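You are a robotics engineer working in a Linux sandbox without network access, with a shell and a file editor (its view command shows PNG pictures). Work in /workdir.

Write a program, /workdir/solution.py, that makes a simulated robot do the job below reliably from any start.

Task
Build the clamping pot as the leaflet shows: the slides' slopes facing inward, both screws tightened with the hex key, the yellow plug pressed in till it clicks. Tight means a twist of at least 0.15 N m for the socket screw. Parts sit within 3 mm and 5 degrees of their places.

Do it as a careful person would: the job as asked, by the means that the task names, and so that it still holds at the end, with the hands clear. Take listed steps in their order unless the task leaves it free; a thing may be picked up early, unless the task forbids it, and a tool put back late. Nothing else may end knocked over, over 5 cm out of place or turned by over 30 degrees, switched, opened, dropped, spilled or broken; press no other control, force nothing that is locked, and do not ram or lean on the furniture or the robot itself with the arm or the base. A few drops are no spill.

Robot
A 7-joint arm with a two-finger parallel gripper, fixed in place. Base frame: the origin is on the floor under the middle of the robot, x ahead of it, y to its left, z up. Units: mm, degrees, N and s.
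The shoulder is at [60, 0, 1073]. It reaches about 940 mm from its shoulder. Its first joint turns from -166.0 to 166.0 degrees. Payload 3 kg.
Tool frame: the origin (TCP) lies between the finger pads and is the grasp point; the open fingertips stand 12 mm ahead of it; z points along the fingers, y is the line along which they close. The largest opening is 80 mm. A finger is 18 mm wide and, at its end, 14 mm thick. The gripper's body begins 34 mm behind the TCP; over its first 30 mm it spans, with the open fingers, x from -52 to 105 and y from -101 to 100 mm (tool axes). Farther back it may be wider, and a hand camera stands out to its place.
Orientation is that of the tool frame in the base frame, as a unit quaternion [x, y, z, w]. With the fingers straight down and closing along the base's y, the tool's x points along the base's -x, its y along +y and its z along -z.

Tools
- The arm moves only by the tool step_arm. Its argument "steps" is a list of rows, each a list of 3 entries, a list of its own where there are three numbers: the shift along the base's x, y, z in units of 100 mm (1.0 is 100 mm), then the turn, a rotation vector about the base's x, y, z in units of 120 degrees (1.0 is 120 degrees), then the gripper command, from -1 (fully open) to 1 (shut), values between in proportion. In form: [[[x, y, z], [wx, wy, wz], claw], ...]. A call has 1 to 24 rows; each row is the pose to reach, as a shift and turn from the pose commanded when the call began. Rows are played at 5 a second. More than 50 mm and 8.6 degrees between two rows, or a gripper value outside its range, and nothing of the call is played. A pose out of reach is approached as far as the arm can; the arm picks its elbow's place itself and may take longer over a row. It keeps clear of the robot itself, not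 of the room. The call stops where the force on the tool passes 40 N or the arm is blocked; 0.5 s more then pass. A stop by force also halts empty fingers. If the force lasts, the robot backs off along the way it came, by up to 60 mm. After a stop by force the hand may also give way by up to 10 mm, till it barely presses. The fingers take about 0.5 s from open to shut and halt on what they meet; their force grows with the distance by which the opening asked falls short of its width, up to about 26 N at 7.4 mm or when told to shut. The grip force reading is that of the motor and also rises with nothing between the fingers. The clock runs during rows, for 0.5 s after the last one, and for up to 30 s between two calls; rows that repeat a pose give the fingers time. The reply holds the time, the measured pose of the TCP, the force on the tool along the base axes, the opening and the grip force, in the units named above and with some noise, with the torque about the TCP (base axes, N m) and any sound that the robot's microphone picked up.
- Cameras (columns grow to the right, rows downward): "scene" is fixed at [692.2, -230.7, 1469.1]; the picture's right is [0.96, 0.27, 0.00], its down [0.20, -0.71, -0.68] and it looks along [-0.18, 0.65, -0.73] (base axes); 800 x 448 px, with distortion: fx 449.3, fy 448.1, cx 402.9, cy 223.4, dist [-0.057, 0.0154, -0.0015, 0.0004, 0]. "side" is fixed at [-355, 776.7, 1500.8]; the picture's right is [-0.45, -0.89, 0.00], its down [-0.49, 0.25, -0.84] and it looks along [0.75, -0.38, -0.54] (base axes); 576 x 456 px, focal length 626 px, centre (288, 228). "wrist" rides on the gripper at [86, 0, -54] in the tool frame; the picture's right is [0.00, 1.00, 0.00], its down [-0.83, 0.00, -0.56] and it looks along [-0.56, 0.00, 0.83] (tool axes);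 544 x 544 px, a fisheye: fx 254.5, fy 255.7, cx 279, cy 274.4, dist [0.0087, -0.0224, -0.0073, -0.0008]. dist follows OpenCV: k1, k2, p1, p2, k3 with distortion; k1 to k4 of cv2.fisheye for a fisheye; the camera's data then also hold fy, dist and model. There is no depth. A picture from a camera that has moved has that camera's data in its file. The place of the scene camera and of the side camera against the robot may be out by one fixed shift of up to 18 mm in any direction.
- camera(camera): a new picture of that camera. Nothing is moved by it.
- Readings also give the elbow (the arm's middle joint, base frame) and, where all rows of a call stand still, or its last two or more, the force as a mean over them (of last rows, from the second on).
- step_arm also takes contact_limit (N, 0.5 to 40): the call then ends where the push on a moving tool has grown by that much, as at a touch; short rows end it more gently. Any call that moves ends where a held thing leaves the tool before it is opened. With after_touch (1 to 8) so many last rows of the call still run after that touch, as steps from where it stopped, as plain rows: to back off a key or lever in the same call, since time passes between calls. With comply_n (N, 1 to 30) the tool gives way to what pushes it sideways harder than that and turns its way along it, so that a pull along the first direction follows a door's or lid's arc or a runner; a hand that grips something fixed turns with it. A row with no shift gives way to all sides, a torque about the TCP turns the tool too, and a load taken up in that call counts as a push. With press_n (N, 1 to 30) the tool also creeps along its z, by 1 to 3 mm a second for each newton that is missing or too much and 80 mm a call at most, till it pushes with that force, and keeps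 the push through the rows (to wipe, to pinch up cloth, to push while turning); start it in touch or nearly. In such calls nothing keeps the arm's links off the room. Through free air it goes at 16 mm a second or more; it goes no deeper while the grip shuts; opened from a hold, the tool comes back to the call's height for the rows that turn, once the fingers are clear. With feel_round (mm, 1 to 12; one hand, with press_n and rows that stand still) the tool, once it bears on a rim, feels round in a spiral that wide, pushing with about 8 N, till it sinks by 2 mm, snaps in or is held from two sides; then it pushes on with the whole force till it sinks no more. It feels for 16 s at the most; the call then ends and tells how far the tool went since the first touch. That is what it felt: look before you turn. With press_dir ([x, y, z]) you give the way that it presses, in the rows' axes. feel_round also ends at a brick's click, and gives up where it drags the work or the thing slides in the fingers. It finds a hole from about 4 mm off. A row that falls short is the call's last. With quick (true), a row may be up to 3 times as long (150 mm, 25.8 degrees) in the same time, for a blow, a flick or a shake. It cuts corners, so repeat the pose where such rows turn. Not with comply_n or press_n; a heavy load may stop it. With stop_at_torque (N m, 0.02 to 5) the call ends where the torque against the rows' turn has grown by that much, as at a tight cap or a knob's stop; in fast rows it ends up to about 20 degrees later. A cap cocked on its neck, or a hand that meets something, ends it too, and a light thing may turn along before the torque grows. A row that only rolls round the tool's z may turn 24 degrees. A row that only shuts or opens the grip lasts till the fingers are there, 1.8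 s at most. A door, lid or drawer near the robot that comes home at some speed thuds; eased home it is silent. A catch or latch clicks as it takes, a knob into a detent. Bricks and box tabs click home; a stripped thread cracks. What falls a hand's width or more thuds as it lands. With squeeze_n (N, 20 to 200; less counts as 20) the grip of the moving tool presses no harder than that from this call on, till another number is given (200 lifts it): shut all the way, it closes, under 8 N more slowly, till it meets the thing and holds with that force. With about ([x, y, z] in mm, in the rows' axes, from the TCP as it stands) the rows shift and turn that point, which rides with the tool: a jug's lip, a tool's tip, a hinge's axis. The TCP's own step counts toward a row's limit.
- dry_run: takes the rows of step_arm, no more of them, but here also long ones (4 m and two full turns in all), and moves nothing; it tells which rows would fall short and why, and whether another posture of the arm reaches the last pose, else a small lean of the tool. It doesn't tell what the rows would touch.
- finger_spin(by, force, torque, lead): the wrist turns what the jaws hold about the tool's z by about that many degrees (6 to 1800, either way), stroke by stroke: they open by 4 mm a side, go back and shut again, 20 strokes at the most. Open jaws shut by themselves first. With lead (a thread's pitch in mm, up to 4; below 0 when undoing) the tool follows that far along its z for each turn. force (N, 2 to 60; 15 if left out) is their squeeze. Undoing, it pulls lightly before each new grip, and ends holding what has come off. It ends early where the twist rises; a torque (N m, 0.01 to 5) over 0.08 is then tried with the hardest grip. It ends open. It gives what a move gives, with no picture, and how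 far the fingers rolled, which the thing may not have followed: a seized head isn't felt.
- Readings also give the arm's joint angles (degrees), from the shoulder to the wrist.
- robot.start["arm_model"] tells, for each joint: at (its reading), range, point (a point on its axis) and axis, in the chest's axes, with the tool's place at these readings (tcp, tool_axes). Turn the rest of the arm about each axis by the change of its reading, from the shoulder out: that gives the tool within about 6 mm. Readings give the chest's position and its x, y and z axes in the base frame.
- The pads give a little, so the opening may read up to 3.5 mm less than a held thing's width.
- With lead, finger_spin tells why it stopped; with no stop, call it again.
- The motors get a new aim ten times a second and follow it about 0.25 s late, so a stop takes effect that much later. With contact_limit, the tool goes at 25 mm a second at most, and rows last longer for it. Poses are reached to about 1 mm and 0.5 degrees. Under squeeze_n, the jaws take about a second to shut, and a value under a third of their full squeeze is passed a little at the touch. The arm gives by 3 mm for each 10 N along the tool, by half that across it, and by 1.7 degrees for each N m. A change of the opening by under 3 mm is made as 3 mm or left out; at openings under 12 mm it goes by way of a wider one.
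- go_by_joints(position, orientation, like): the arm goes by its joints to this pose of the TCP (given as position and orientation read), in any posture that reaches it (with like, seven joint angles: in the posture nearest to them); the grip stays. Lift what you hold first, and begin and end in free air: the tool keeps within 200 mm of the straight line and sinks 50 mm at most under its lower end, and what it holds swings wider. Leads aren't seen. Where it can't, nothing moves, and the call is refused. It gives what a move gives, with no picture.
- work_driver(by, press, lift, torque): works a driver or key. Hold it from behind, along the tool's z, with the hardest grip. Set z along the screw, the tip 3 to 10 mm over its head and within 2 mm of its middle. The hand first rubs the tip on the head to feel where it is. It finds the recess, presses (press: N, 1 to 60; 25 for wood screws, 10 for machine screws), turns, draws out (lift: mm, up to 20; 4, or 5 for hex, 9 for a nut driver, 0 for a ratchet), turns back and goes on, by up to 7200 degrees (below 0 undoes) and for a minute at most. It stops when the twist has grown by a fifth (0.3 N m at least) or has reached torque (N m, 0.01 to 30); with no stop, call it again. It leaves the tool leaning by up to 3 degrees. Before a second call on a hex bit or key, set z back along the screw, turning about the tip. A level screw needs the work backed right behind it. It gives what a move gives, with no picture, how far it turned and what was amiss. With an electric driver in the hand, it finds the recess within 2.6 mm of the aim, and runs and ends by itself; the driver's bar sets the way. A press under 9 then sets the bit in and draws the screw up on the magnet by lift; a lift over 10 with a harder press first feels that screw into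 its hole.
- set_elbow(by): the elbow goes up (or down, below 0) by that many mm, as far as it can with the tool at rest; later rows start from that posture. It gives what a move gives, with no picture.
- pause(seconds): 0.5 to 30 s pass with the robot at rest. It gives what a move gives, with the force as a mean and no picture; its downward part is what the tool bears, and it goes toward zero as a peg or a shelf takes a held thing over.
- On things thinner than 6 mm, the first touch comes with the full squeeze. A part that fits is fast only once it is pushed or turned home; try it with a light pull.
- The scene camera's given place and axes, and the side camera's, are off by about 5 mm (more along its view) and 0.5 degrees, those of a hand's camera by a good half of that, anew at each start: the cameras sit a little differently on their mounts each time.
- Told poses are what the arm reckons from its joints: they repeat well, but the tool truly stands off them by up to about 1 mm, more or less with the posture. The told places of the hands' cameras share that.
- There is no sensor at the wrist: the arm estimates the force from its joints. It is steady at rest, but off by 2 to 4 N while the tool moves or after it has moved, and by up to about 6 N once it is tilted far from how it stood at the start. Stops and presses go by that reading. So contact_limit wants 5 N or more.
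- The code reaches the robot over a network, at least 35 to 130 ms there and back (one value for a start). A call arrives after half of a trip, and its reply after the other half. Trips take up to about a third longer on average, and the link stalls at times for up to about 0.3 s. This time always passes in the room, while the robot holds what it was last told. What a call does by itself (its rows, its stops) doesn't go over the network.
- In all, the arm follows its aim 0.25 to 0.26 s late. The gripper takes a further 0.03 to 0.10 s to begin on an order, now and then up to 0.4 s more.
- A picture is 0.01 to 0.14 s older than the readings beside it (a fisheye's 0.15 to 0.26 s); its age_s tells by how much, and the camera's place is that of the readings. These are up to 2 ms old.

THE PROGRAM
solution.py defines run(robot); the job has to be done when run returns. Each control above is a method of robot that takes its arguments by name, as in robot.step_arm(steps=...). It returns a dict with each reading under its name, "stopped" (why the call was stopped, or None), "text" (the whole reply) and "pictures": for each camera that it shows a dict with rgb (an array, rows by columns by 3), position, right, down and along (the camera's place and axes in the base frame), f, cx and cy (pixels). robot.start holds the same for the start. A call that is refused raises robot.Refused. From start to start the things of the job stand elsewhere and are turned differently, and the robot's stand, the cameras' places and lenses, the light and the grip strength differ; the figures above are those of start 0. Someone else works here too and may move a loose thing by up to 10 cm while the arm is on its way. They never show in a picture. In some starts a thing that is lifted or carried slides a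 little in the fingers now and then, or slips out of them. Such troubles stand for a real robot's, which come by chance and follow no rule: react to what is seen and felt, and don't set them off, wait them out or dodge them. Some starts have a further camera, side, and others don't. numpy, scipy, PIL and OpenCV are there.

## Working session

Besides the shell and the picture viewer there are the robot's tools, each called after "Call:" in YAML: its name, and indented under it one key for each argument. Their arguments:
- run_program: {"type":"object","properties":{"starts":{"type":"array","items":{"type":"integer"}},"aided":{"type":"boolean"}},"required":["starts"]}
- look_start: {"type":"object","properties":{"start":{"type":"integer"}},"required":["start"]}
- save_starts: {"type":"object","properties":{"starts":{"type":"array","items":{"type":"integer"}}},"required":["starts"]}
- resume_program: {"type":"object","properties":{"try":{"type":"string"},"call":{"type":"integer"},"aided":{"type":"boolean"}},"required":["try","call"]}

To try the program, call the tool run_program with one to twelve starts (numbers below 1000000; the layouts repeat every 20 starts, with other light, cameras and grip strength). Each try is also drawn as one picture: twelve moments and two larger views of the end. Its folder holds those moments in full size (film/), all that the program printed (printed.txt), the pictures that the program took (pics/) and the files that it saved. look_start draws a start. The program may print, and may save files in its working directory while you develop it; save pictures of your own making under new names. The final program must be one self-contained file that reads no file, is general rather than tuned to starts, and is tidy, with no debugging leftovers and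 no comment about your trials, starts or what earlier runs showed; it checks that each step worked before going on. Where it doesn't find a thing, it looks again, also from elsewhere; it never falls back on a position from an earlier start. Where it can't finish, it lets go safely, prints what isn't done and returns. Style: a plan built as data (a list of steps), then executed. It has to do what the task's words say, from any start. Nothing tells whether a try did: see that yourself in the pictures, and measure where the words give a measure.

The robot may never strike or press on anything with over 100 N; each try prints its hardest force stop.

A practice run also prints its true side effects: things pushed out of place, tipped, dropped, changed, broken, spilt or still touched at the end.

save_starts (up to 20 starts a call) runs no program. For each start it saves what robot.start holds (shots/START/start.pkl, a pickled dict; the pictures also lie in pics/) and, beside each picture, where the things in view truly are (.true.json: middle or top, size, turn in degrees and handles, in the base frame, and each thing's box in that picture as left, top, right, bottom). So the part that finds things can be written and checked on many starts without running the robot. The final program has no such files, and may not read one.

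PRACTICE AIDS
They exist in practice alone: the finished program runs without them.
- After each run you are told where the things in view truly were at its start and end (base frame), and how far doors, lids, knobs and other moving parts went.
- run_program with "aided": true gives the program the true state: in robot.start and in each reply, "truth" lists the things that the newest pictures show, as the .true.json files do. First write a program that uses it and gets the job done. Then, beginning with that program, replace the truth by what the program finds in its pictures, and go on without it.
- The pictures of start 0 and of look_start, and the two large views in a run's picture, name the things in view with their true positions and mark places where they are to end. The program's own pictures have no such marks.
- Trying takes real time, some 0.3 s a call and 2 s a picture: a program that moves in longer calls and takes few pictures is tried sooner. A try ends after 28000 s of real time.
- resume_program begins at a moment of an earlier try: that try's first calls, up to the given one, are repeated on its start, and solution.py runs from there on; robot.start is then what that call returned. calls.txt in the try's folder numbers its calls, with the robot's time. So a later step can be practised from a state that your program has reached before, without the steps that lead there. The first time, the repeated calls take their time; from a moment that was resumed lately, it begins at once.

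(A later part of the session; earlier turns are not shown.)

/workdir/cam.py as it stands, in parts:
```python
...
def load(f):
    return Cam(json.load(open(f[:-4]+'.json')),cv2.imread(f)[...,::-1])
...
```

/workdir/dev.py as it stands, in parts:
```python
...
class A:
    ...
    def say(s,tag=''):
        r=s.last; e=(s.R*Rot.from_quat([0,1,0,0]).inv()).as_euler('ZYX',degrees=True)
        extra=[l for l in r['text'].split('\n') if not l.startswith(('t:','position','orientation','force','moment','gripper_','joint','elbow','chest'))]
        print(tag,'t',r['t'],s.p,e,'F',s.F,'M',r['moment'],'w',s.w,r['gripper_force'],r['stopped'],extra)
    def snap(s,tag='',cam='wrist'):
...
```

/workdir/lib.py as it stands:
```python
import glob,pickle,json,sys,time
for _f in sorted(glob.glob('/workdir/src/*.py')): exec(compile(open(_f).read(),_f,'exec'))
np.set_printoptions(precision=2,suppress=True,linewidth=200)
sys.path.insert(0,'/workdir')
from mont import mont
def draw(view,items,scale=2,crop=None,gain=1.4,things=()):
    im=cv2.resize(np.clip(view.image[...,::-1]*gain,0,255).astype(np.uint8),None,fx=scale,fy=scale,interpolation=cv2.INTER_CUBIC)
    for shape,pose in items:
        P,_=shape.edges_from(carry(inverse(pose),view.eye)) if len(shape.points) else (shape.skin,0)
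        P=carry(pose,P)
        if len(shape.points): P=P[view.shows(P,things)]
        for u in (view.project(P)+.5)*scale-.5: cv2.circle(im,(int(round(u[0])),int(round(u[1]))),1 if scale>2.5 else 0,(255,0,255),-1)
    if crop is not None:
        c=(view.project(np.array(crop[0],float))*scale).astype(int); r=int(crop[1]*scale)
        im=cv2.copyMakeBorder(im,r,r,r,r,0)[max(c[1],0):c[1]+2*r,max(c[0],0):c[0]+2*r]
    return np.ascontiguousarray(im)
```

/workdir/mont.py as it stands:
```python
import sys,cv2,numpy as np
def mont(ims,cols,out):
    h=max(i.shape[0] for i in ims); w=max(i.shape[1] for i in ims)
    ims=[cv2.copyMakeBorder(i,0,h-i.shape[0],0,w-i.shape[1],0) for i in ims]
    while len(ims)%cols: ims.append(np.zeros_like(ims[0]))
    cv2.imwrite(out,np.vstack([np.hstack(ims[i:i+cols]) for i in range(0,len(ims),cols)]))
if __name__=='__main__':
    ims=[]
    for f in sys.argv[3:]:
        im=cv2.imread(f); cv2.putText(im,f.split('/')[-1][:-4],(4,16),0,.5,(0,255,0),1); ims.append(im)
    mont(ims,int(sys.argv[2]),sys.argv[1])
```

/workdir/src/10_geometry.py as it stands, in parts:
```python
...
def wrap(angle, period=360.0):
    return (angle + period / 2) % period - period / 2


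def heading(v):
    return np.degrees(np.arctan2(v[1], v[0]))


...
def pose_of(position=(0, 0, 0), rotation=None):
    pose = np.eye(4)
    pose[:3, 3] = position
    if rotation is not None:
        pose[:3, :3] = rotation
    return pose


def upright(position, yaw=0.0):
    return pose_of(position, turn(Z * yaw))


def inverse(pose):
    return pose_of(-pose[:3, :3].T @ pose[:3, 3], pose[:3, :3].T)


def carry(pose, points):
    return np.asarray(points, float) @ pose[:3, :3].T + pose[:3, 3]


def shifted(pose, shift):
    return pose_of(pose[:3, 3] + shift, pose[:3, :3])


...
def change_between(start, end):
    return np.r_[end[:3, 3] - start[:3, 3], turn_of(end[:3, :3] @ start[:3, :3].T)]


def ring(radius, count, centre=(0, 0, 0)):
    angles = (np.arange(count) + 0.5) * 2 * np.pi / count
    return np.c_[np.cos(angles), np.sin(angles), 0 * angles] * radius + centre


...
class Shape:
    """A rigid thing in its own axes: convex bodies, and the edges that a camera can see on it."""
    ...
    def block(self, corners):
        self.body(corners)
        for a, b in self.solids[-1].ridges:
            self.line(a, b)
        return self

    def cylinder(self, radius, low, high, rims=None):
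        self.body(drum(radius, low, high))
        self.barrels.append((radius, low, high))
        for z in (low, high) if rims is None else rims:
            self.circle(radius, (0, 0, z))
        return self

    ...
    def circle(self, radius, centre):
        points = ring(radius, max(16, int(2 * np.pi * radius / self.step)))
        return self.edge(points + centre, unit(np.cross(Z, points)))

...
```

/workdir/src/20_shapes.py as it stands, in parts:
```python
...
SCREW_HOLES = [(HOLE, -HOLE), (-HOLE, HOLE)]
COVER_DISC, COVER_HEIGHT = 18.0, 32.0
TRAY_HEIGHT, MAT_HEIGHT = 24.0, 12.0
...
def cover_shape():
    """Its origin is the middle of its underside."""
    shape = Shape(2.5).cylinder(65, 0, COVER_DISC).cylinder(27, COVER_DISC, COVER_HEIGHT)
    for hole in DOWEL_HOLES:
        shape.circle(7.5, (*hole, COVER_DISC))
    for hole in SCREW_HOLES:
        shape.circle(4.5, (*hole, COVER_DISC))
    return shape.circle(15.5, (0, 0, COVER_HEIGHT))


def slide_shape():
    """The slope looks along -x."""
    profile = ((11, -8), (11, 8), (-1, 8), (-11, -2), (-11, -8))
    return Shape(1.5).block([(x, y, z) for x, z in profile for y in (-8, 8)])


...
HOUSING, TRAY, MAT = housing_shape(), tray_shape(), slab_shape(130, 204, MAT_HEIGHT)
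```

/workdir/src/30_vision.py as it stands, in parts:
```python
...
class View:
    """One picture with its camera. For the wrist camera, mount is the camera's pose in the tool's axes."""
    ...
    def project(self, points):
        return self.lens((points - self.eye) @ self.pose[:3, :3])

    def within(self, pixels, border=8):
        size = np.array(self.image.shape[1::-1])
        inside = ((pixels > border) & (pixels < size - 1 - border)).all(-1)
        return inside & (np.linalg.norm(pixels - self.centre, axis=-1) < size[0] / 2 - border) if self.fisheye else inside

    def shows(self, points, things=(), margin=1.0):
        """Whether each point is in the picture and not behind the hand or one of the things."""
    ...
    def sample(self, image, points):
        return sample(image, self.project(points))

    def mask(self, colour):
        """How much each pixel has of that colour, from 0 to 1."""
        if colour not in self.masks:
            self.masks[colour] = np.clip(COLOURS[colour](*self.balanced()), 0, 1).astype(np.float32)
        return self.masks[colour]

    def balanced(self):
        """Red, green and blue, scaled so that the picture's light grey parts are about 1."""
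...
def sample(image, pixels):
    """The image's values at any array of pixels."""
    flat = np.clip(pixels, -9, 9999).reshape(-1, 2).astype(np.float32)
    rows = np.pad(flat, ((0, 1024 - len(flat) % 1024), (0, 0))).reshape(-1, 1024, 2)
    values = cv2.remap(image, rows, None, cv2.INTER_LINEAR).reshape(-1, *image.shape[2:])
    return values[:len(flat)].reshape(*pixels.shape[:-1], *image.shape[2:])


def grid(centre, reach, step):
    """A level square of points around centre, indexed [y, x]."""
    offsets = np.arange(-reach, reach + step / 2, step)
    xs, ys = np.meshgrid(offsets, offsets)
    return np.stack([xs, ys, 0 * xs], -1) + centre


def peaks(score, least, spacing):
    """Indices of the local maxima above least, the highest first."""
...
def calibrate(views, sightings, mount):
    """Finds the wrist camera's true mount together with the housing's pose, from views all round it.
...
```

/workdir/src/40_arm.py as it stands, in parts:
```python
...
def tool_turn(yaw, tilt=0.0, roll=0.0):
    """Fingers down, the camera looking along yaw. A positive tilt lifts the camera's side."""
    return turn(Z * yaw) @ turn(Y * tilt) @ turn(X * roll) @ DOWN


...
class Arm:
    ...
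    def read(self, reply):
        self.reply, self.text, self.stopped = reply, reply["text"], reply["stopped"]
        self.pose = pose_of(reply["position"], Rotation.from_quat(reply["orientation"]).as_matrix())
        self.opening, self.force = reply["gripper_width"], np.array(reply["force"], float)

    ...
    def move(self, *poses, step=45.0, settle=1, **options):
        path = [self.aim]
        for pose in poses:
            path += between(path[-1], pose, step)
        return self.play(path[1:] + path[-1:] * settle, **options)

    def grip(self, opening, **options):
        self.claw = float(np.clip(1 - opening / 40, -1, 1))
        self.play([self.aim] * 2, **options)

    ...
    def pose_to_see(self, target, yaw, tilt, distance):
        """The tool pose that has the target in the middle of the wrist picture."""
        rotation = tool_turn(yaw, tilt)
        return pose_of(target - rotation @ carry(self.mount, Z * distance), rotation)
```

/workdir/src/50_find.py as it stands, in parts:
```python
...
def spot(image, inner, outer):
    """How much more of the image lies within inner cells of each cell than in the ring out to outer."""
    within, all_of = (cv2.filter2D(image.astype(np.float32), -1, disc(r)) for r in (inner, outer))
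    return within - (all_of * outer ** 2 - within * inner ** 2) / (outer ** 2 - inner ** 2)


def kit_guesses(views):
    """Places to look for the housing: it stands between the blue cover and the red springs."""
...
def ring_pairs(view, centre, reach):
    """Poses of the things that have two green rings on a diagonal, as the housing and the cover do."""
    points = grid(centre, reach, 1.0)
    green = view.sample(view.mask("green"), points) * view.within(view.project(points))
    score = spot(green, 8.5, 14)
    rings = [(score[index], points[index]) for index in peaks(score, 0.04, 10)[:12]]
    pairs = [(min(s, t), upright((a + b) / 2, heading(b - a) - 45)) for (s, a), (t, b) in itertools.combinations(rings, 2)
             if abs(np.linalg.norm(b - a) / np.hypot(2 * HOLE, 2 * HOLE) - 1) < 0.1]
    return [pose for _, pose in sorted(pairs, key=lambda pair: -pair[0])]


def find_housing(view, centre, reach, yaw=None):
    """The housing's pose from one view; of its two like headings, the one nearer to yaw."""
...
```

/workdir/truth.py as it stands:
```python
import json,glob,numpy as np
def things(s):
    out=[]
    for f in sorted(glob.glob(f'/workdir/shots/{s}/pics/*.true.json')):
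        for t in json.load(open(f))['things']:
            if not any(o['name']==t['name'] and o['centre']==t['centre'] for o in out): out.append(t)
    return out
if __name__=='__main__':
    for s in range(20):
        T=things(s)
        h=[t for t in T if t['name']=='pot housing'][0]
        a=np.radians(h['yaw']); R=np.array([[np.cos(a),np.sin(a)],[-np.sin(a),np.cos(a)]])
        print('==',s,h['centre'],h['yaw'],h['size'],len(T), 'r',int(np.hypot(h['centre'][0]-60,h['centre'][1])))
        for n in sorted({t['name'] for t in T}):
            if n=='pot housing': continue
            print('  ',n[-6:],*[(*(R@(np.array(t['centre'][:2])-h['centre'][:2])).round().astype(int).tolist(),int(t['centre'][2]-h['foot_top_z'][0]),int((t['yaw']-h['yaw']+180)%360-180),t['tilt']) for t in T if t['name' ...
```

View /tmp/a.png

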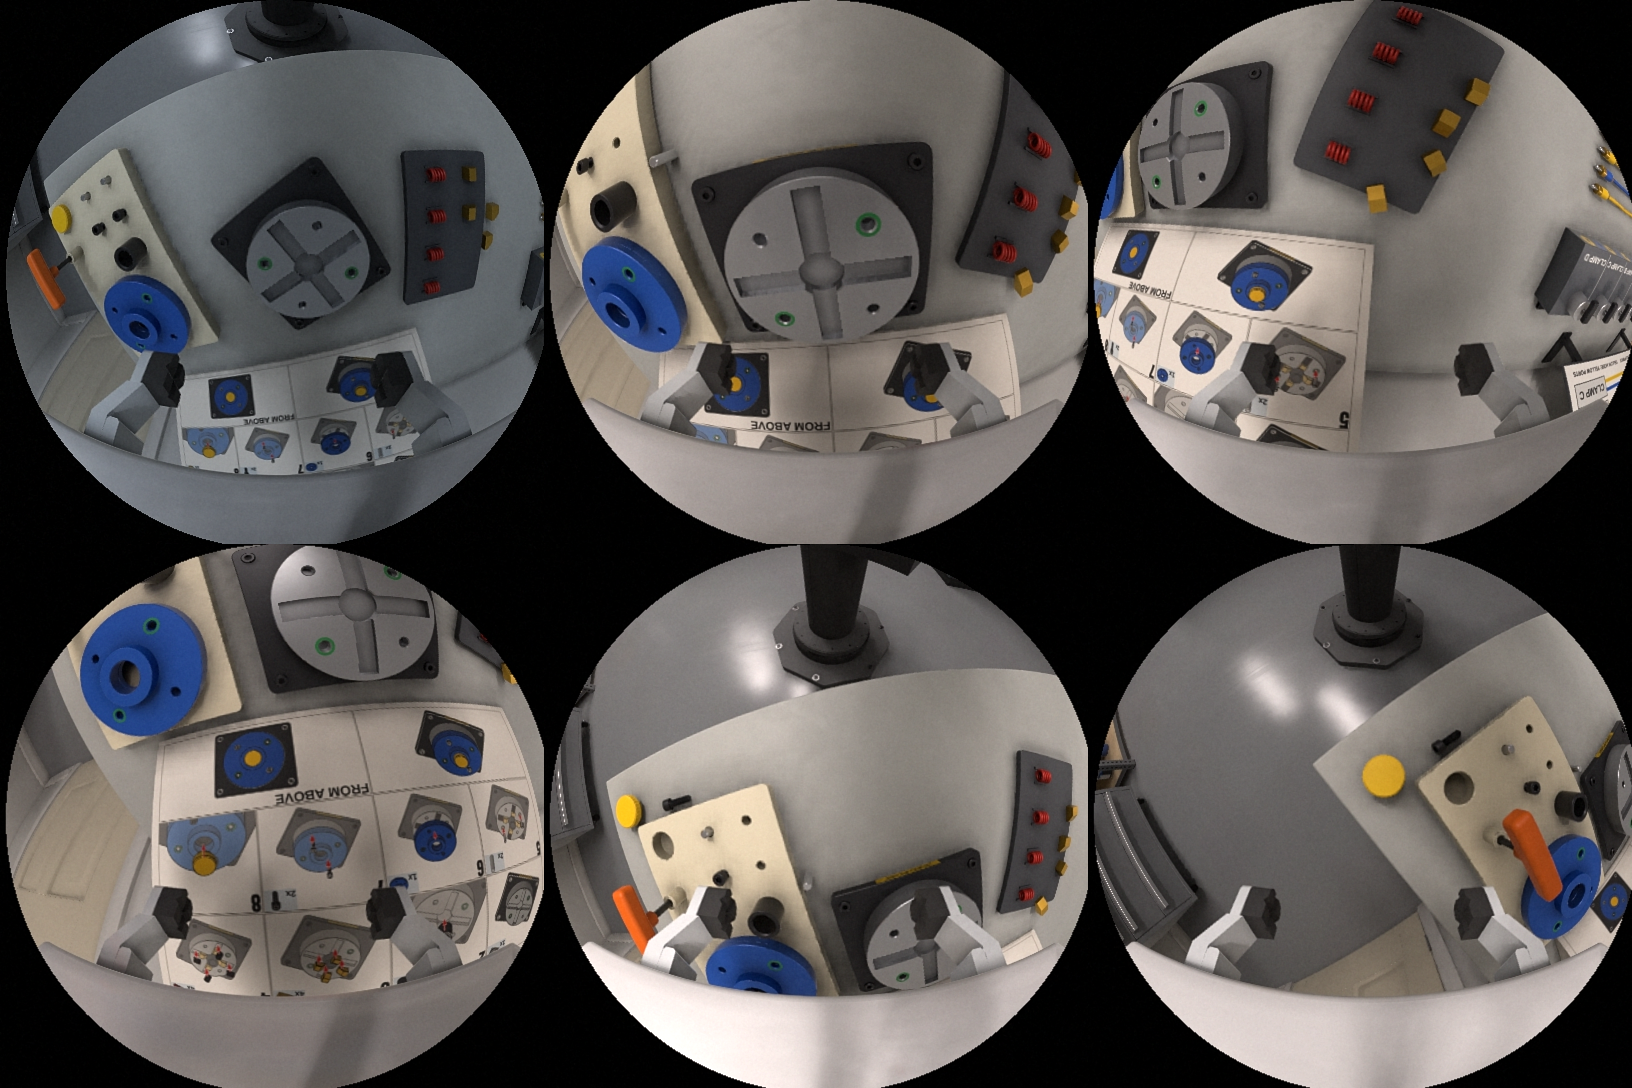

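```bash
cd /workdir && cat runs/006_start14/pics/002_wrist.json | head -c 900; cat > t1.py <<'E'
exec(open('lib.py').read())
import truth
j=json.load(open('runs/006_start14/pics/002_wrist.json')); j['rgb']=cv2.imread('runs/006_start14/pics/002_wrist.png')[...,::-1]
v=View(j); h=truth.things(14)[0]; print(h)
for p in ring_pairs(v,np.array([*h['centre'][:2],770.]),330):
    print(p[:3,3],heading(p[:,0]), v.sample(v.mask("blue"), carry(p, ring(50, 24))).mean())
    q,a=fit(HOUSING, p, [v], [5, 5, 15, 0.3, 0.3, 4], (8, 6, 4, 3, 2, 1.5)); print(q[:3,3],a)
cv2.imwrite('/tmp/a.png',np.hstack([v.mask('green'),v.mask('blue')])*255)
E
python3 t1.py
```

```text
{"position": [487.4, 257.1, 1022.8], "right": [-0.5122, 0.8589, -0.0], "down": [0.7487, 0.4465, 0.4899], "along": [0.4208, 0.2509, -0.8718], "f": 254.5, "cx": 279.0, "cy": 274.4, "fy": 255.7, "dist": [0.0087, -0.0224, -0.0073, -0.0008], "model": "fisheye", "age_s": 0.224}{'name': 'pot housing', 'centre': [575.0, 348.0, 762.0], 'size': [170.0, 150.0, 45.0], 'yaw': 69.0, 'tilt': 0, 'foot_top_z': [740.0, 784.0], 'box': [283, 214, 382, 290]}[ WARN:0@0.339] global loadsave.cpp:1063 imwrite_ Unsupported depth image for selected encoder is fallbacked to CV_8U.
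```

```bash
cd /workdir && cat >> t1.py <<'E'
points = grid(np.array([*h['centre'][:2],770.]), 330, 1.0)
green = v.sample(v.mask("green"), points) * v.within(v.project(points))
score = spot(green, 8.5, 14)
for i in peaks(score,0.01,10)[:12]: print(round(float(score[i]),3),points[i])
r,g,b=v.balanced(); print(np.dstack([r,g,b])[259:270,258:272].reshape(-1,3)[::7])
E
python3 t1.py 2>&1 | tail -36
```

```text
[ WARN:0@0.363] global loadsave.cpp:1063 imwrite_ Unsupported depth image for selected encoder is fallbacked to CV_8U.
{'name': 'pot housing', 'centre': [575.0, 348.0, 762.0], 'size': [170.0, 150.0, 45.0], 'yaw': 69.0, 'tilt': 0, 'foot_top_z': [740.0, 784.0], 'box': [283, 214, 382, 290]}
0.59 [606. 309. 770.]
0.554 [564. 401. 770.]
0.284 [730. 196. 770.]
0.044 [834. 207. 770.]
[[0.66 0.78 0.72]
 [0.35 0.54 0.42]
 [0.57 0.74 0.63]
 [0.28 0.39 0.33]
 [0.49 0.71 0.56]
 [0.2  0.25 0.25]
 [0.45 0.69 0.52]
 [0.19 0.21 0.23]
 [0.43 0.68 0.51]
 [0.2  0.2  0.23]
 [0.44 0.67 0.51]
 [0.2  0.2  0.23]
 [0.47 0.69 0.53]
 [0.25 0.27 0.28]
 [0.51 0.71 0.57]
 [0.41 0.47 0.44]
 [0.58 0.75 0.64]
 [0.54 0.65 0.57]
 [0.68 0.78 0.73]
 [0.52 0.71 0.58]
 [0.76 0.81 0.8 ]
 [0.45 0.68 0.53]]
```

```bash
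cd /workdir && cat > t1.py <<'E'
exec(open('lib.py').read())
import truth
def load(s):
    d=pickle.load(open(glob.glob(f'/workdir/runs/00[56]_start{s}/views.pkl')[0],'rb'))
    return [View(v['pic'],v['tool'],v['w'],d['mount']) for v in d['views']],d
ims=[]
for s,name in [(0,'plug'),(16,'plug'),(6,'plug'),(6,'key'),(2,'key'),(6,'bush'),(0,'screw'),(6,'cover')]:
    V,d=load(s); t=[t for t in truth.things(s) if name in t['name']]
    t=t[-1] if name!='screw' else [u for u in t if u['tilt']>40][0]
    c=np.array(t['centre'])
    V=sorted([v for v in V if v.shows(c[None])[0] and np.linalg.norm(v.project(c)-v.centre)<235],key=lambda v:np.linalg.norm(v.eye-c))[:3]
    for v in (V*3)[:3]:
        r=max(t['size'])*0.75*255/np.linalg.norm(v.eye-c)
        ims.append(cv2.resize(draw(v,[],scale=6,crop=(c,r),gain=1.5),(270,270),interpolation=cv2.INTER_AREA))
mont(ims,6,'/tmp/a.png')
E
python3 t1.py
```

```text
Traceback (most recent call last):
  File "/workdir/t1.py", line 9, in <module>
    t=t[-1] if name!='screw' else [u for u in t if u['tilt']>40][0]
      ~^^^^
IndexError: list index out of range
```

View /tmp/a.png

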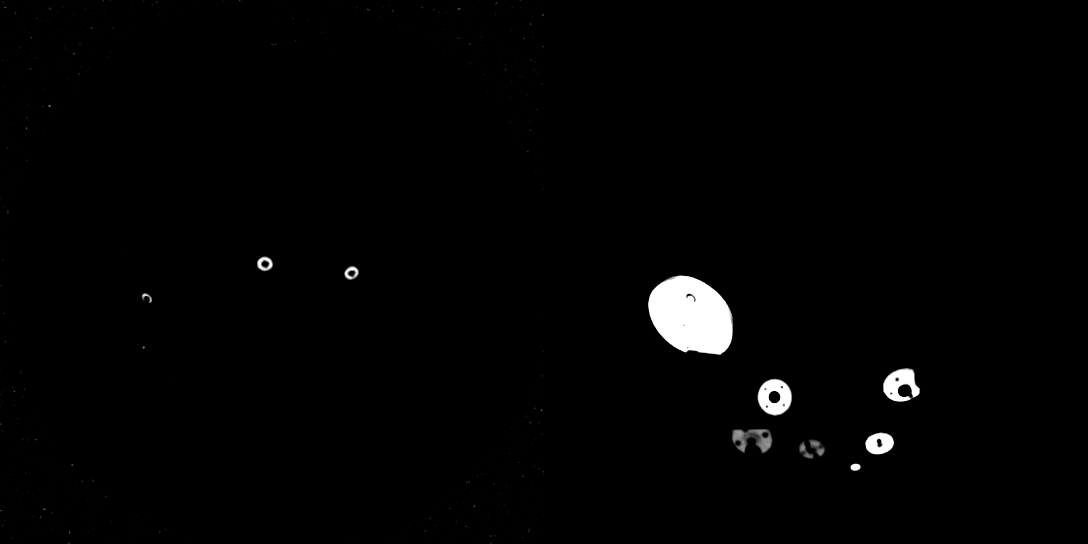

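```bash
cd /workdir && python3 - <<'E'
import pickle,glob,json,truth
A={}
for s in range(20):
    T=truth.things(s)
    for f in glob.glob(f'/workdir/runs/00[56]_start{s}/views.pkl'):
        for v in pickle.load(open(f,'rb'))['views']:
            for t in v['truth']:
                if not any(o['name']==t['name'] and sum(abs(a-b) for a,b in zip(o['centre'],t['centre']))<4 for o in T): T.append(t)
    A[s]=T; print(s,len(T),end='; ')
json.dump(A,open('truths.json','w'))
E
cat >> lib.py <<'E'
TRUTHS={int(k):v for k,v in json.load(open('/workdir/truths.json')).items()}
def true(s,name): return [t for t in TRUTHS[s%20] if name in t['name']]
def load(s):
    d=pickle.load(open(glob.glob(f'/workdir/runs/00[56]_start{s}/views.pkl')[0],'rb'))
    return [View(v['pic'],v['tool'],v['w'],d['mount']) for v in d['views']],d
E
cat > t1.py <<'E'
exec(open('lib.py').read())
ims=[]
for s,name in [(0,'plug'),(16,'plug'),(6,'plug'),(6,'key'),(2,'key'),(6,'bush'),(0,'screw'),(6,'cover')]:
    V,d=load(s); t=true(s,name)
    t=t[-1] if name!='screw' else [u for u in t if u['tilt']>40][0]
    c=np.array(t['centre'])
    V=sorted([v for v in V if v.shows(c[None])[0] and np.linalg.norm(v.project(c)-v.centre)<235],key=lambda v:np.linalg.norm(v.eye-c))[:3]
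    for v in (V*3)[:3]:
        r=max(t['size'])*0.75*255/np.linalg.norm(v.eye-c)
        ims.append(cv2.resize(draw(v,[],scale=6,crop=(c,r),gain=1.5),(270,270),interpolation=cv2.INTER_AREA))
mont(ims,6,'/tmp/a.png')
E
python3 t1.py
```

```text
0 16; 1 16; 2 16; 3 16; 4 16; 5 16; 6 19; 7 16; 8 16; 9 16; 10 16; 11 16; 12 16; 13 16; 14 16; 15 16; 16 16; 17 16; 18 16; 19 16; Traceback (most recent call last):
  File "/workdir/t1.py", line 5, in <module>
    t=t[-1] if name!='screw' else [u for u in t if u['tilt']>40][0]
      ~^^^^
IndexError: list index out of range
```

View /tmp/a.png

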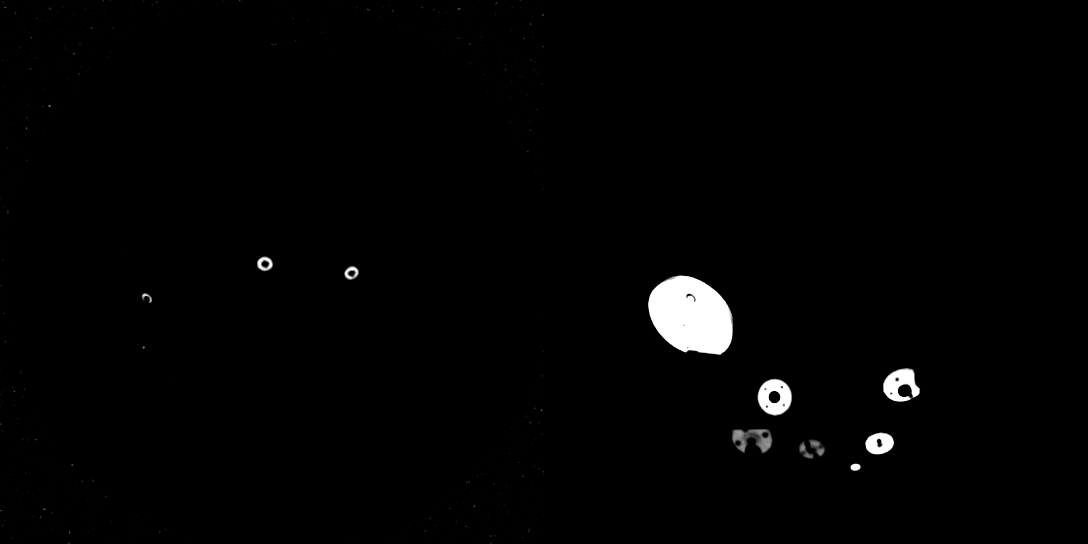

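```bash
cd /workdir && python3 - <<'E'
exec(open('lib.py').read())
import collections
for s in range(20):
    print(s,dict(collections.Counter(t['name'].split()[-1] for t in TRUTHS[s])))
print(TRUTHS[6][16:])
E
ls runs/005_start0 pics | head -20
```

```text
0 {'housing': 1, 'slide': 4, 'spring': 4, 'bush': 1, 'cover': 1, 'pin': 2, 'screw': 2, 'plug': 1}
1 {'housing': 1, 'slide': 4, 'spring': 4, 'bush': 1, 'cover': 1, 'pin': 2, 'screw': 2, 'plug': 1}
2 {'housing': 1, 'slide': 4, 'spring': 4, 'bush': 1, 'cover': 1, 'pin': 2, 'screw': 2, 'plug': 1}
3 {'housing': 1, 'slide': 4, 'spring': 4, 'bush': 1, 'cover': 1, 'pin': 2, 'screw': 2, 'plug': 1}
4 {'housing': 1, 'slide': 4, 'spring': 4, 'bush': 1, 'cover': 1, 'pin': 2, 'screw': 2, 'plug': 1}
5 {'housing': 1, 'slide': 4, 'spring': 4, 'bush': 1, 'cover': 1, 'pin': 2, 'screw': 2, 'plug': 1}
6 {'housing': 1, 'slide': 4, 'spring': 4, 'bush': 1, 'cover': 1, 'pin': 2, 'screw': 2, 'plug': 1, 'key': 1, 'board': 2}
7 {'housing': 1, 'slide': 4, 'spring': 4, 'bush': 1, 'cover': 1, 'pin': 2, 'screw': 2, 'plug': 1}
8 {'housing': 1, 'slide': 4, 'spring': 4, 'bush': 1, 'cover': 1, 'pin': 2, 'screw': 2, 'plug': 1}
9 {'housing': 1, 'slide': 4, 'spring': 4, 'bush': 1, 'cover': 1, 'pin': 2, 'screw': 2, 'plug': 1}
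10 {'housing': 1, 'slide': 4, 'spring': 4, 'bush': 1, 'cover': 1, 'pin': 2, 'screw': 2, 'plug': 1}
11 {'housing': 1, 'slide': 4, 'spring': 4, 'bush': 1, 'cover': 1, 'pin': 2, 'screw': 2, 'plug': 1}
12 {'housing': 1, 'slide': 4, 'spring': 4, 'bush': 1, 'cover': 1, 'pin': 2, 'screw': 2, 'plug': 1}
13 {'housing': 1, 'slide': 4, 'spring': 4, 'bush': 1, 'cover': 1, 'pin': 2, 'screw': 2, 'plug': 1}
14 {'housing': 1, 'slide': 4, 'spring': 4, 'bush': 1, 'cover': 1, 'pin': 2, 'screw': 2, 'plug': 1}
15 {'housing': 1, 'slide': 4, 'spring': 4, 'bush': 1, 'cover': 1, 'pin': 2, 'screw': 2, 'plug': 1}
16 {'housing': 1, 'slide': 4, 'spring': 4, 'bush': 1, 'cover': 1, 'pin': 2, 'screw': 2, 'plug': 1}
17 {'housing': 1, 'slide': 4, 'spring': 4, 'bush': 1, 'cover': 1, 'pin': 2, 'screw': 2, 'plug': 1}
18 {'housing': 1, 'slide': 4, 'spring': 4, 'bush': 1, 'cover': 1, 'pin': 2, 'screw': 2, 'plug': 1}
19 {'housing': 1, 'slide': 4, 'spring': 4, 'bush': 1, 'cover': 1, 'pin': 2, 'screw': 2, 'plug': 1}
[{'name': 'socket screw', 'centre': [727.0, 141.0, 745.0], 'size': [13.0, 13.0, 33.0], 'yaw': 14.0, 'tilt': 82, 'foot_top_z': [735.0, 755.0]}, {'name': 'slide board', 'centre': [385.0, 516.0, 748.0], 'size': [130.0, 205.0, 16.0], 'yaw': -37.0, 'tilt': 0, 'foot_top_z': [740.0, 756.0]}, {'name': 'cover board', 'centre': [644.0, 198.0, 764.0], 'size': [160.0, 280.0, 48.0], 'yaw': -45.0, 'tilt': 0, 'foot_top_z': [740.0, 788.0]}]
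pics:
a.png
b.png
leaf.png
m0.png
m12.png
m18.png
m6.png

runs/005_start0:
calls.txt
film
film.png
pics
printed.txt
solution.py
views.pkl
```

```bash
cd /workdir && sed -i "s/(2,'key'),/(7,'screw'),/" t1.py && sed -i "s/\[u for u in t if u\['tilt'\]>40\]\[0\]/sorted(t,key=lambda u:u['tilt'])[-1 if s==0 else 0]/" t1.py && python3 t1.py && echo ok
```

```text
ok
```

View /tmp/a.png

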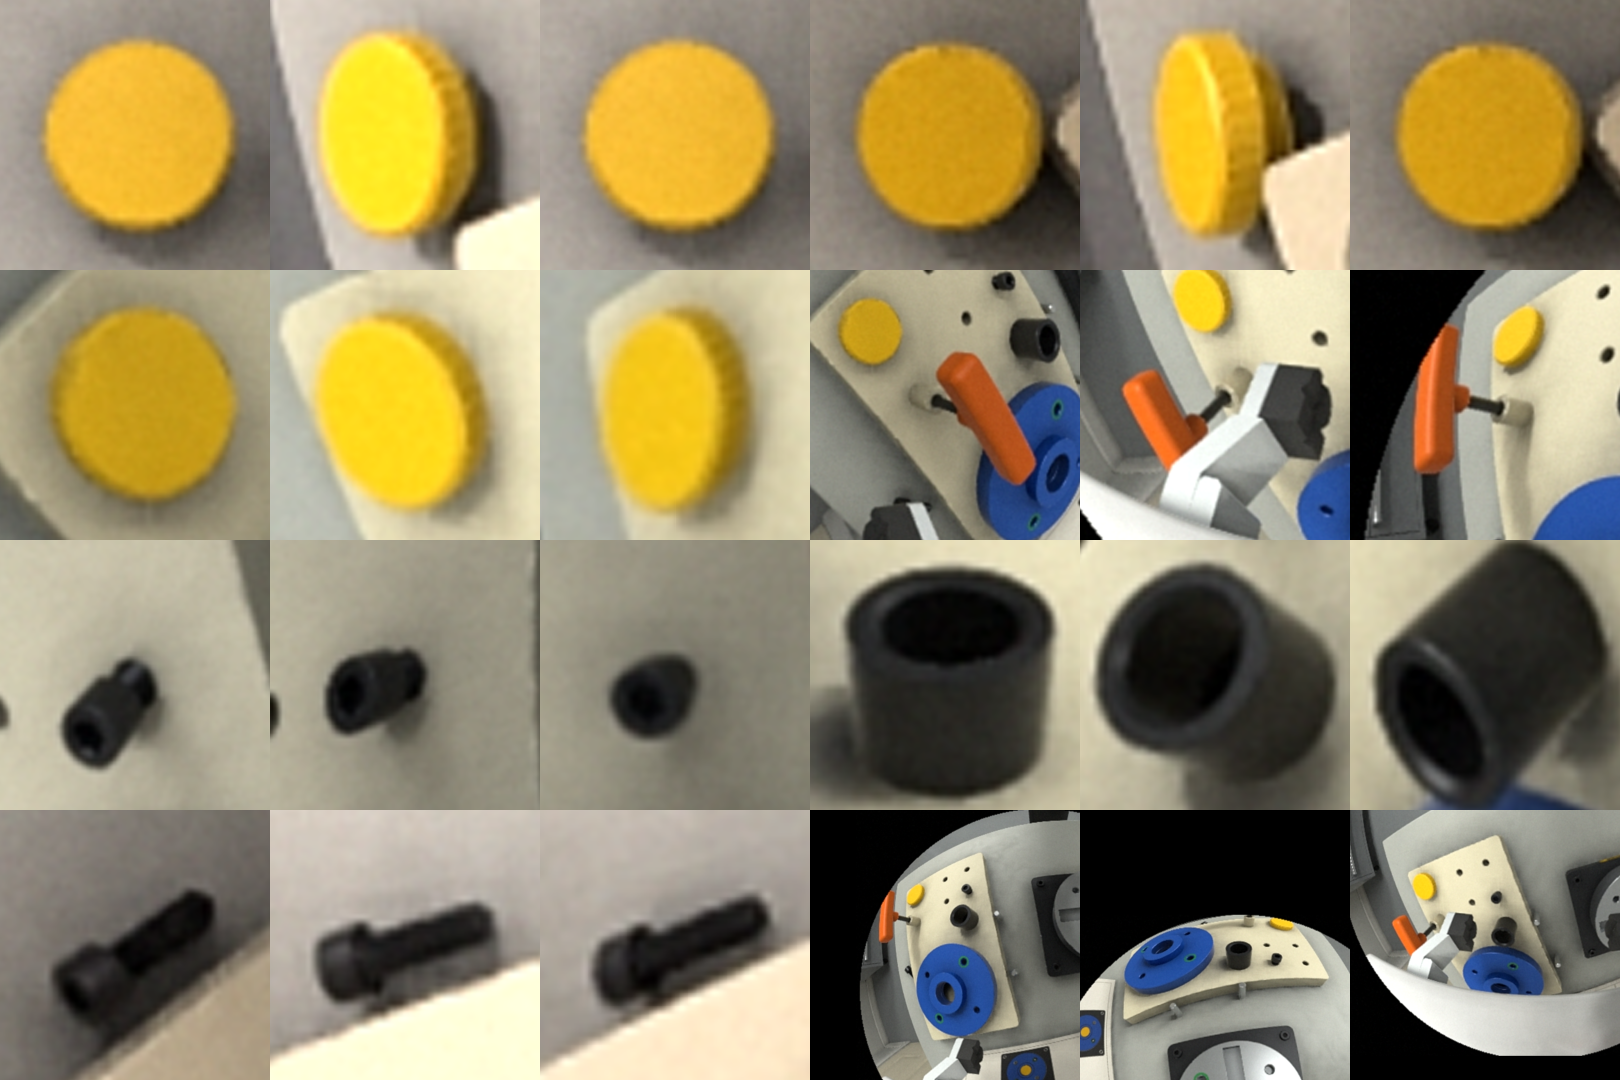

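```bash
cd /workdir && cat > dims.py <<'E'
exec(open('/workdir/lib.py').read())
def tune(make,params,pose,views,spread,steps=(1,0.5,0.25),free=None):
    params=dict(params)
    def sc(p,pose): return fit(make(**p),pose,views,spread,(3,2,1.5))
    pose,_=fit(make(**params),pose,views,spread,(6,5,3,2,1.5)); pose,best=sc(params,pose)
    for st in steps:
        for rep in range(2):
            for k in free or params:
                for d in (st,-st):
                    while True:
                        p=dict(params); p[k]+=d; q,a=sc(p,pose)
                        if a>best+1e-3: params,pose,best=p,q,a
                        else: break
    print(params,round(best,3),pose[:3,3],round(heading(pose[:,0]),1)); return params,pose
def near(V,c,n=6): return sorted([v for v in V if v.shows(c[None])[0] and np.linalg.norm(v.project(c)-v.centre)<230],key=lambda v:np.linalg.norm(v.eye-c))[:n]
def crop(v,items,c,size): return cv2.resize(draw(v,items,scale=6,crop=(c,size*255/np.linalg.norm(v.eye-c)),gain=1.5),(320,320),interpolation=cv2.INTER_AREA)
E
cat > t1.py <<'E'
exec(open('dims.py').read())
D=pickle.load(open('runs/004_start6/views.pkl','rb')); m=pickle.load(open('m6.pkl','rb'))
if not isinstance(m,np.ndarray): m=[x for x in (m.values() if isinstance(m,dict) else m) if getattr(x,'shape',0)==(4,4)][0]
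V=[View(p,pose_of(p['tcp'],Rotation.from_quat(p['q']).as_matrix()),p['w'],m) for p in D]
ims=[]
def slide(L,W,H,a,b):
    pr=((L/2,-H/2),(L/2,H/2),(a-L/2,H/2),(-L/2,H/2-b),(-L/2,-H/2))
    return Shape(1.).block([(x,y,z) for x,z in pr for y in (-W/2,W/2)])
for t in true(6,'slide')[:3]:
    c=np.array(t['centre']); W=near(V[25:41],c,6)
    p,q=tune(slide,dict(L=22,W=16,H=16,a=10,b=10),upright(c,t['yaw']),W,[3,3,2,.1,.1,5],free='ab')
    ims+=[crop(v,[(slide(**p),q)],c,20) for v in W[:2]]
def cover(d,rb,h,ri): 
    s=Shape(2.5).cylinder(65,0,d).cylinder(rb,d,h).circle(ri,(0,0,h))
    for hole in DOWEL_HOLES: s.circle(7.5,(*hole,d))
    return s
t=true(6,'cover')[0]; c=np.array(t['centre']); W=near(V[21:25]+V[:10],c,7)
p,q=tune(cover,dict(d=18,rb=27,h=32,ri=15.5),upright(c-Z*16,t['yaw']),W,[3,3,2,.1,.1,5])
ims+=[crop(v,[(cover(**p),q)],c,75) for v in W[:4]]
V,_=load(6)
def key(w,t,r,h): return Shape(2).block(box((-38,38),(-w/2,w/2),(106-t,106))).cylinder(r,0,106-t,())
t=true(6,'key')[0]; c=np.array(t['centre']); W=near(V,c,6)
p,q=tune(key,dict(w=18,t=18,r=3.2,h=0),upright(c-Z*53,t['yaw']),W,[3,3,2,1,1,5],free='wtr')
ims+=[crop(v,[(key(**p),q)],c,65) for v in W[:2]]
V,_=load(16)
def plug(r,t,rs): return Shape(2).cylinder(r,19-t,19).cylinder(rs,0,19-t)
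V,_=load(0);t=true(0,'plug')[0]; c=np.array(t['centre']); W=near(V,c,6)
p,q=tune(plug,dict(r=19,t=9,rs=15),upright(c-Z*9.5),W,[3,3,2,.1,.1,.1])
ims+=[crop(v,[(plug(**p),q)],c,30) for v in W[:3]]
mont(ims,5,'/tmp/a.png')
E
time python3 t1.py
```

```text
{'L': 22, 'W': 16, 'H': 16, 'a': 10, 'b': 10} 0.65 [288.38 497.09 760.1 ] -89.1
{'L': 22, 'W': 16, 'H': 16, 'a': 10, 'b': 10} 0.614 [315.64 472.79 760.24] 65.9
{'L': 22, 'W': 16, 'H': 16, 'a': 10, 'b': 10.5} 0.68 [373.3  567.39 760.21] 129.1
{'d': 16.75, 'rb': 27, 'h': 30.75, 'ri': 15.25} 0.805 [691.32 246.01 764.56] -45.1
{'w': 17.25, 't': 14.25, 'r': 3.2, 'h': 0} 0.633 [637.56 120.63 743.11] 45.8
{'r': 18.75, 't': 9, 'rs': 10.25} 0.875 [668.31  84.68 738.49] 0.0
real	0m8.357s
user	0m8.278s
sys	0m0.331s
```

View /tmp/a.png

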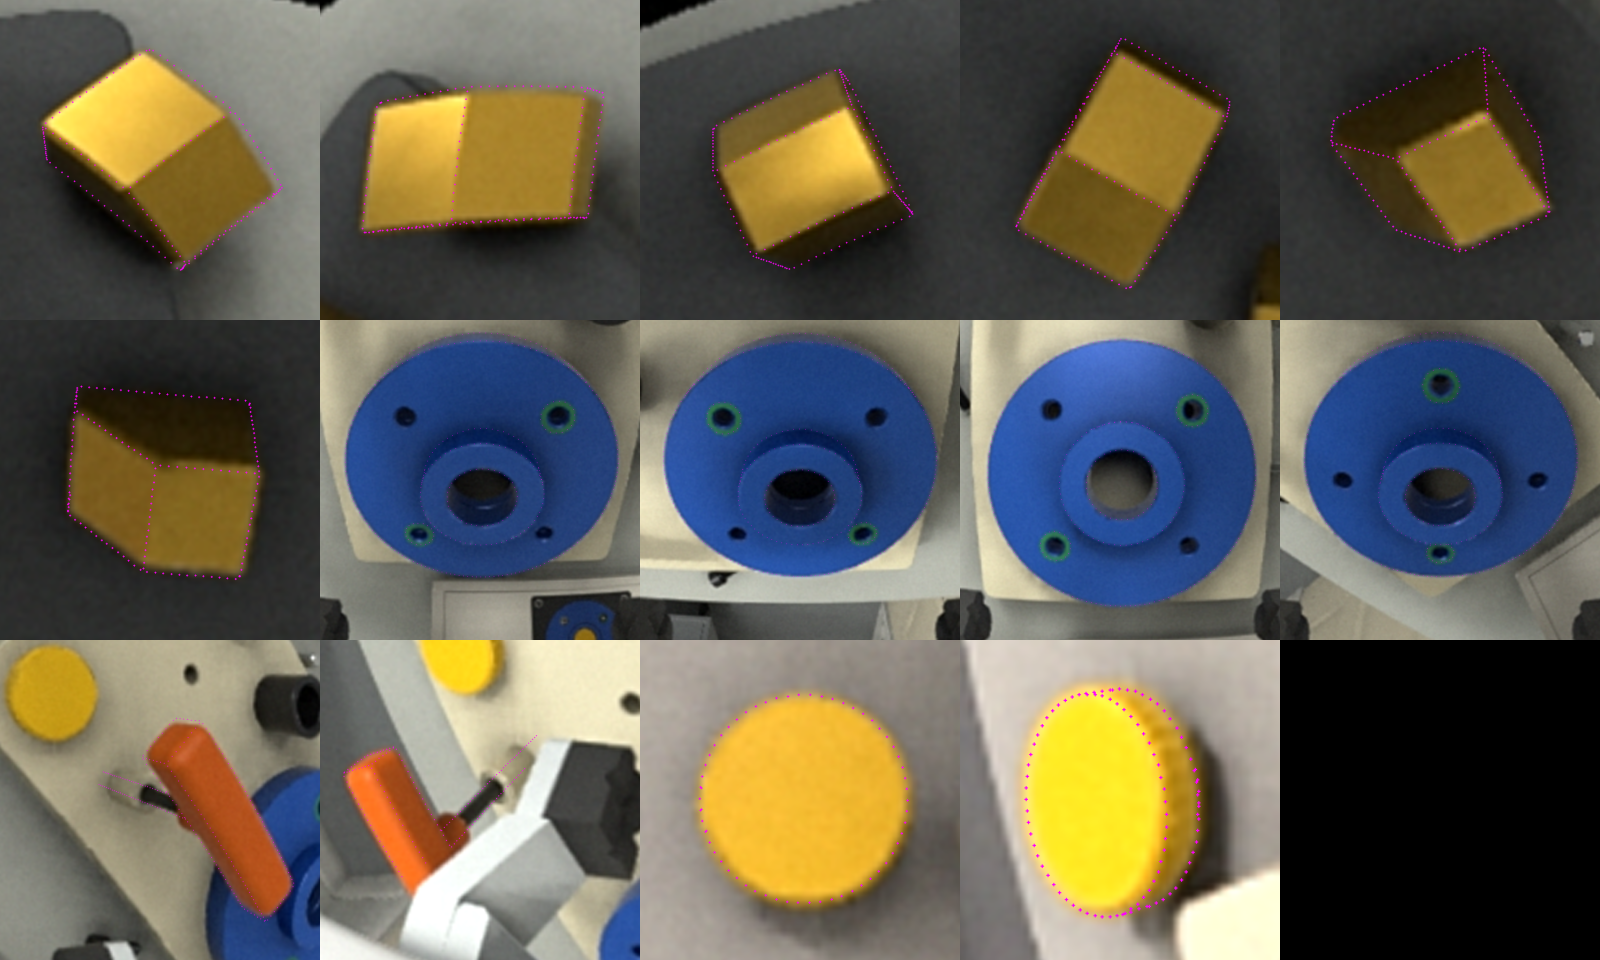

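```bash
cd /workdir && python3 - <<'E'
s=open('src/20_shapes.py').read()
s=s.replace("COVER_DISC, COVER_HEIGHT = 18.0, 32.0","COVER_DISC, COVER_HEIGHT = 17.5, 31.5").replace("circle(15.5,","circle(15.25,")
s+='''COVER, SLIDE = cover_shape(), slide_shape()
BUSH = Shape(1.5).cylinder(14.5, 0, 30).circle(10.5, (0, 0, 30))
SPRING = Shape(1.5).cylinder(8, -10.5, 10.5)
PIN = Shape(1.0).cylinder(4, 0, 30)
SCREW = Shape(1.0).cylinder(4, 0, 25).cylinder(6.5, 25, 33)
PLUG = Shape(2.0).cylinder(15, 0, 10).cylinder(19, 10, 18.5)
KEY = Shape(2.0).block(box((-38, 38), (-8.5, 8.5), (90, 105))).cylinder(3.2, 0, 78, ())
'''
open('src/20_shapes.py','w').write(s)
s=open('src/50_find.py').read()
s=s.replace("- 1) < 0.1]","- 1) < 0.15]")
open('src/50_find.py','w').write(s)
E
cat > exp.py <<'E'
exec(open('/workdir/lib.py').read())
import os
class X_:
    pass
def start(robot,s):
    global a,H,S,R_,LOG
    a=Arm(robot); S=s; R_=robot; LOG=[]
    f=f'/workdir/state{s}.pkl'
    if robot.start['t']>5:
        a.mount,H=pickle.load(open(f,'rb')); return
    g=kit_guesses([View(p) for p in robot.start['pictures'].values()])[0]; g[2]=784
    b=heading(g-SHOULDER)
    a.move(a.pose_to_see(g,b,5,290),settle=2); h=find_housing(snap('over'),g,330); V=[]
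    for dy,tilt,dist in [(0,0,165),(-85,5,165),(-85,30,165),(0,-20,200),(85,30,165)]:
        a.move(a.pose_to_see(h[:3,3],b+dy,tilt,dist),settle=2); V.append(snap('cal'))
    a.mount,H,q=calibrate(V,[find_housing(v,h[:3,3],80,heading(h[:,0])) for v in V],a.mount); print('cal',H[:3,3],heading(H[:,0]),q)
    pickle.dump((a.mount,H),open(f,'wb')); up()
def snap(tag):
    r=R_.camera(camera='wrist'); p=r['pictures']['wrist']
    LOG.append(dict(pic=dict(p),tool=a.pose,w=a.opening,tag=tag,truth=r.get('truth'))); pickle.dump(dict(views=LOG,mount=a.mount,housing=globals().get('H')),open('views.pkl','wb'))
    return View(p,a.pose,a.opening,a.mount)
def say(tag,full=False):
    e=change_between(a.aim,a.pose)
    print(tag,'t%.0f'%a.reply['t'],'inH',carry(inverse(H),a.pose[:3,3]),'F',a.force,'w',a.opening,a.reply['gripper_force'],'stop:',a.stopped,'|',' / '.join(l for l in a.text.split('\n') if not re.match(r'(t:|position|orientation|force|moment|gripper_|joint ang|elbow|chest|joints allow|stopped)',l))[:400])
def up(z=900):
    if a.aim[2,3]<z: a.move(shifted(a.aim,Z*(z-a.aim[2,3])),settle=0)
def goto(p,z=880,**k):
    up(z); a.move(shifted(p,Z*max(0,z-p[2,3])),p,**k)
def pick(shape,pose,yaw,height,width,spread=(3,3,1,.1,.1,.1),off=(0,0,0),**k):
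    V=[]
    for dy in (60,0):
        goto(pose_of(pose[:3,3]+Z*(height+35),tool_turn(yaw+dy)),z=830 if V else 880,settle=2); V.append(snap('pre'))
    p,q=fit(shape,pose,V,spread); print('fit',change_between(pose,p),round(q,2))
    if spread[5]>1: yaw+=change_between(pose,p)[5]
    a.grip(width); a.move(pose_of(p[:3,3]+Z*height+off,tool_turn(yaw)),settle=1); a.grip(0,**k); say('grip'); held=inverse(a.aim)@p
    a.move(shifted(a.aim,Z*45),settle=2); v=snap('held'); p2,q=fit(shape,a.pose@held,[v],[1.5,1,1,3,3,3],axes=a.pose[:3,:3]); print('in hand',change_between(held,inverse(a.pose)@p2),round(q,2))
    return held
def over(target,held,lift):
    t=target@inverse(held); goto(shifted(t,Z*lift),settle=2); v=snap('above'); h,q=fit(HOUSING,H,[v],[1,1,1,.1,.1,.5],(2,1.5)); print('housing',change_between(H,h),round(q,2)); return t
def best_yaw(at,yaws): 
    b=heading(at-SHOULDER); return min(yaws,key=lambda y:abs(wrap(y-b-10)))
E
cat > solution.py <<'E'
exec(open('/workdir/exp.py').read())
def run(robot):
    start(robot,14); hy=heading(H[:,0]); b=heading(H[:3,3]-SHOULDER)
    a.grip(0); goto(pose_of(carry(H,(18,45,20)),tool_turn(b)),settle=2); say('pre'); a.move(shifted(a.aim,-Z*16),step=1,contact_limit=5); say('touch',1); a.move(shifted(a.aim,Z*10)); say('off'); a.grip(80)
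    t=true(S,'bush')[0]; c=np.array(t['centre'])
    held=pick(BUSH,upright(c-Z*15),heading(c-SHOULDER),24,45)
    t=over(upright(H[:3,3],b-heading(c-SHOULDER)),held,4); a.move(shifted(t,-Z*22),step=2,contact_limit=8); say('bush'); a.grip(40); a.move(shifted(a.aim,Z*35),settle=2); snap('after')
    for i,t in enumerate(true(S,'slide')):
        if t['tilt']: continue
        c=np.array(t['centre']); y=best_yaw(c,[t['yaw'],t['yaw']+180])
        held=pick(SLIDE,upright(c,t['yaw']),y,11,30,spread=(3,3,1,.1,.1,5))
        t=over(H@upright((0,0,0),90*i)@pose_of((27,0,8)),held,3); a.move(shifted(t,-Z*12),step=1.5,contact_limit=8); say('slide'); a.grip(24); a.move(shifted(a.aim,Z*35),settle=2); snap('after')
E
python3 - <<'E'
exec(open('/workdir/lib.py').read())
for t in TRUTHS[14]: print(t['name'],t['centre'],t['yaw'],t['tilt'])
E
```

```text
pot housing [575.0, 348.0, 762.0] 69.0 0
bronze slide [371.0, 460.0, 760.0] -47.0 0
die spring [410.0, 417.0, 760.0] 43.0 90
bronze slide [407.0, 494.0, 760.0] -47.0 0
die spring [447.0, 451.0, 760.0] 43.0 90
bronze slide [412.0, 565.0, 748.0] -134.0 90
die spring [483.0, 485.0, 760.0] 43.0 90
bronze slide [374.0, 541.0, 748.0] -136.0 90
die spring [520.0, 519.0, 760.0] 43.0 90
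centre bush [663.0, 167.0, 779.0] -39.0 0
pot cover [755.0, 208.0, 780.0] -39.0 0
dowel pin [601.0, 101.0, 761.0] -39.0 0
dowel pin [632.0, 76.0, 761.0] -39.0 0
socket screw [629.0, 136.0, 763.0] -39.0 0
socket screw [660.0, 110.0, 763.0] -39.0 0
chip plug [680.0, 37.0, 766.0] -39.0 0
```

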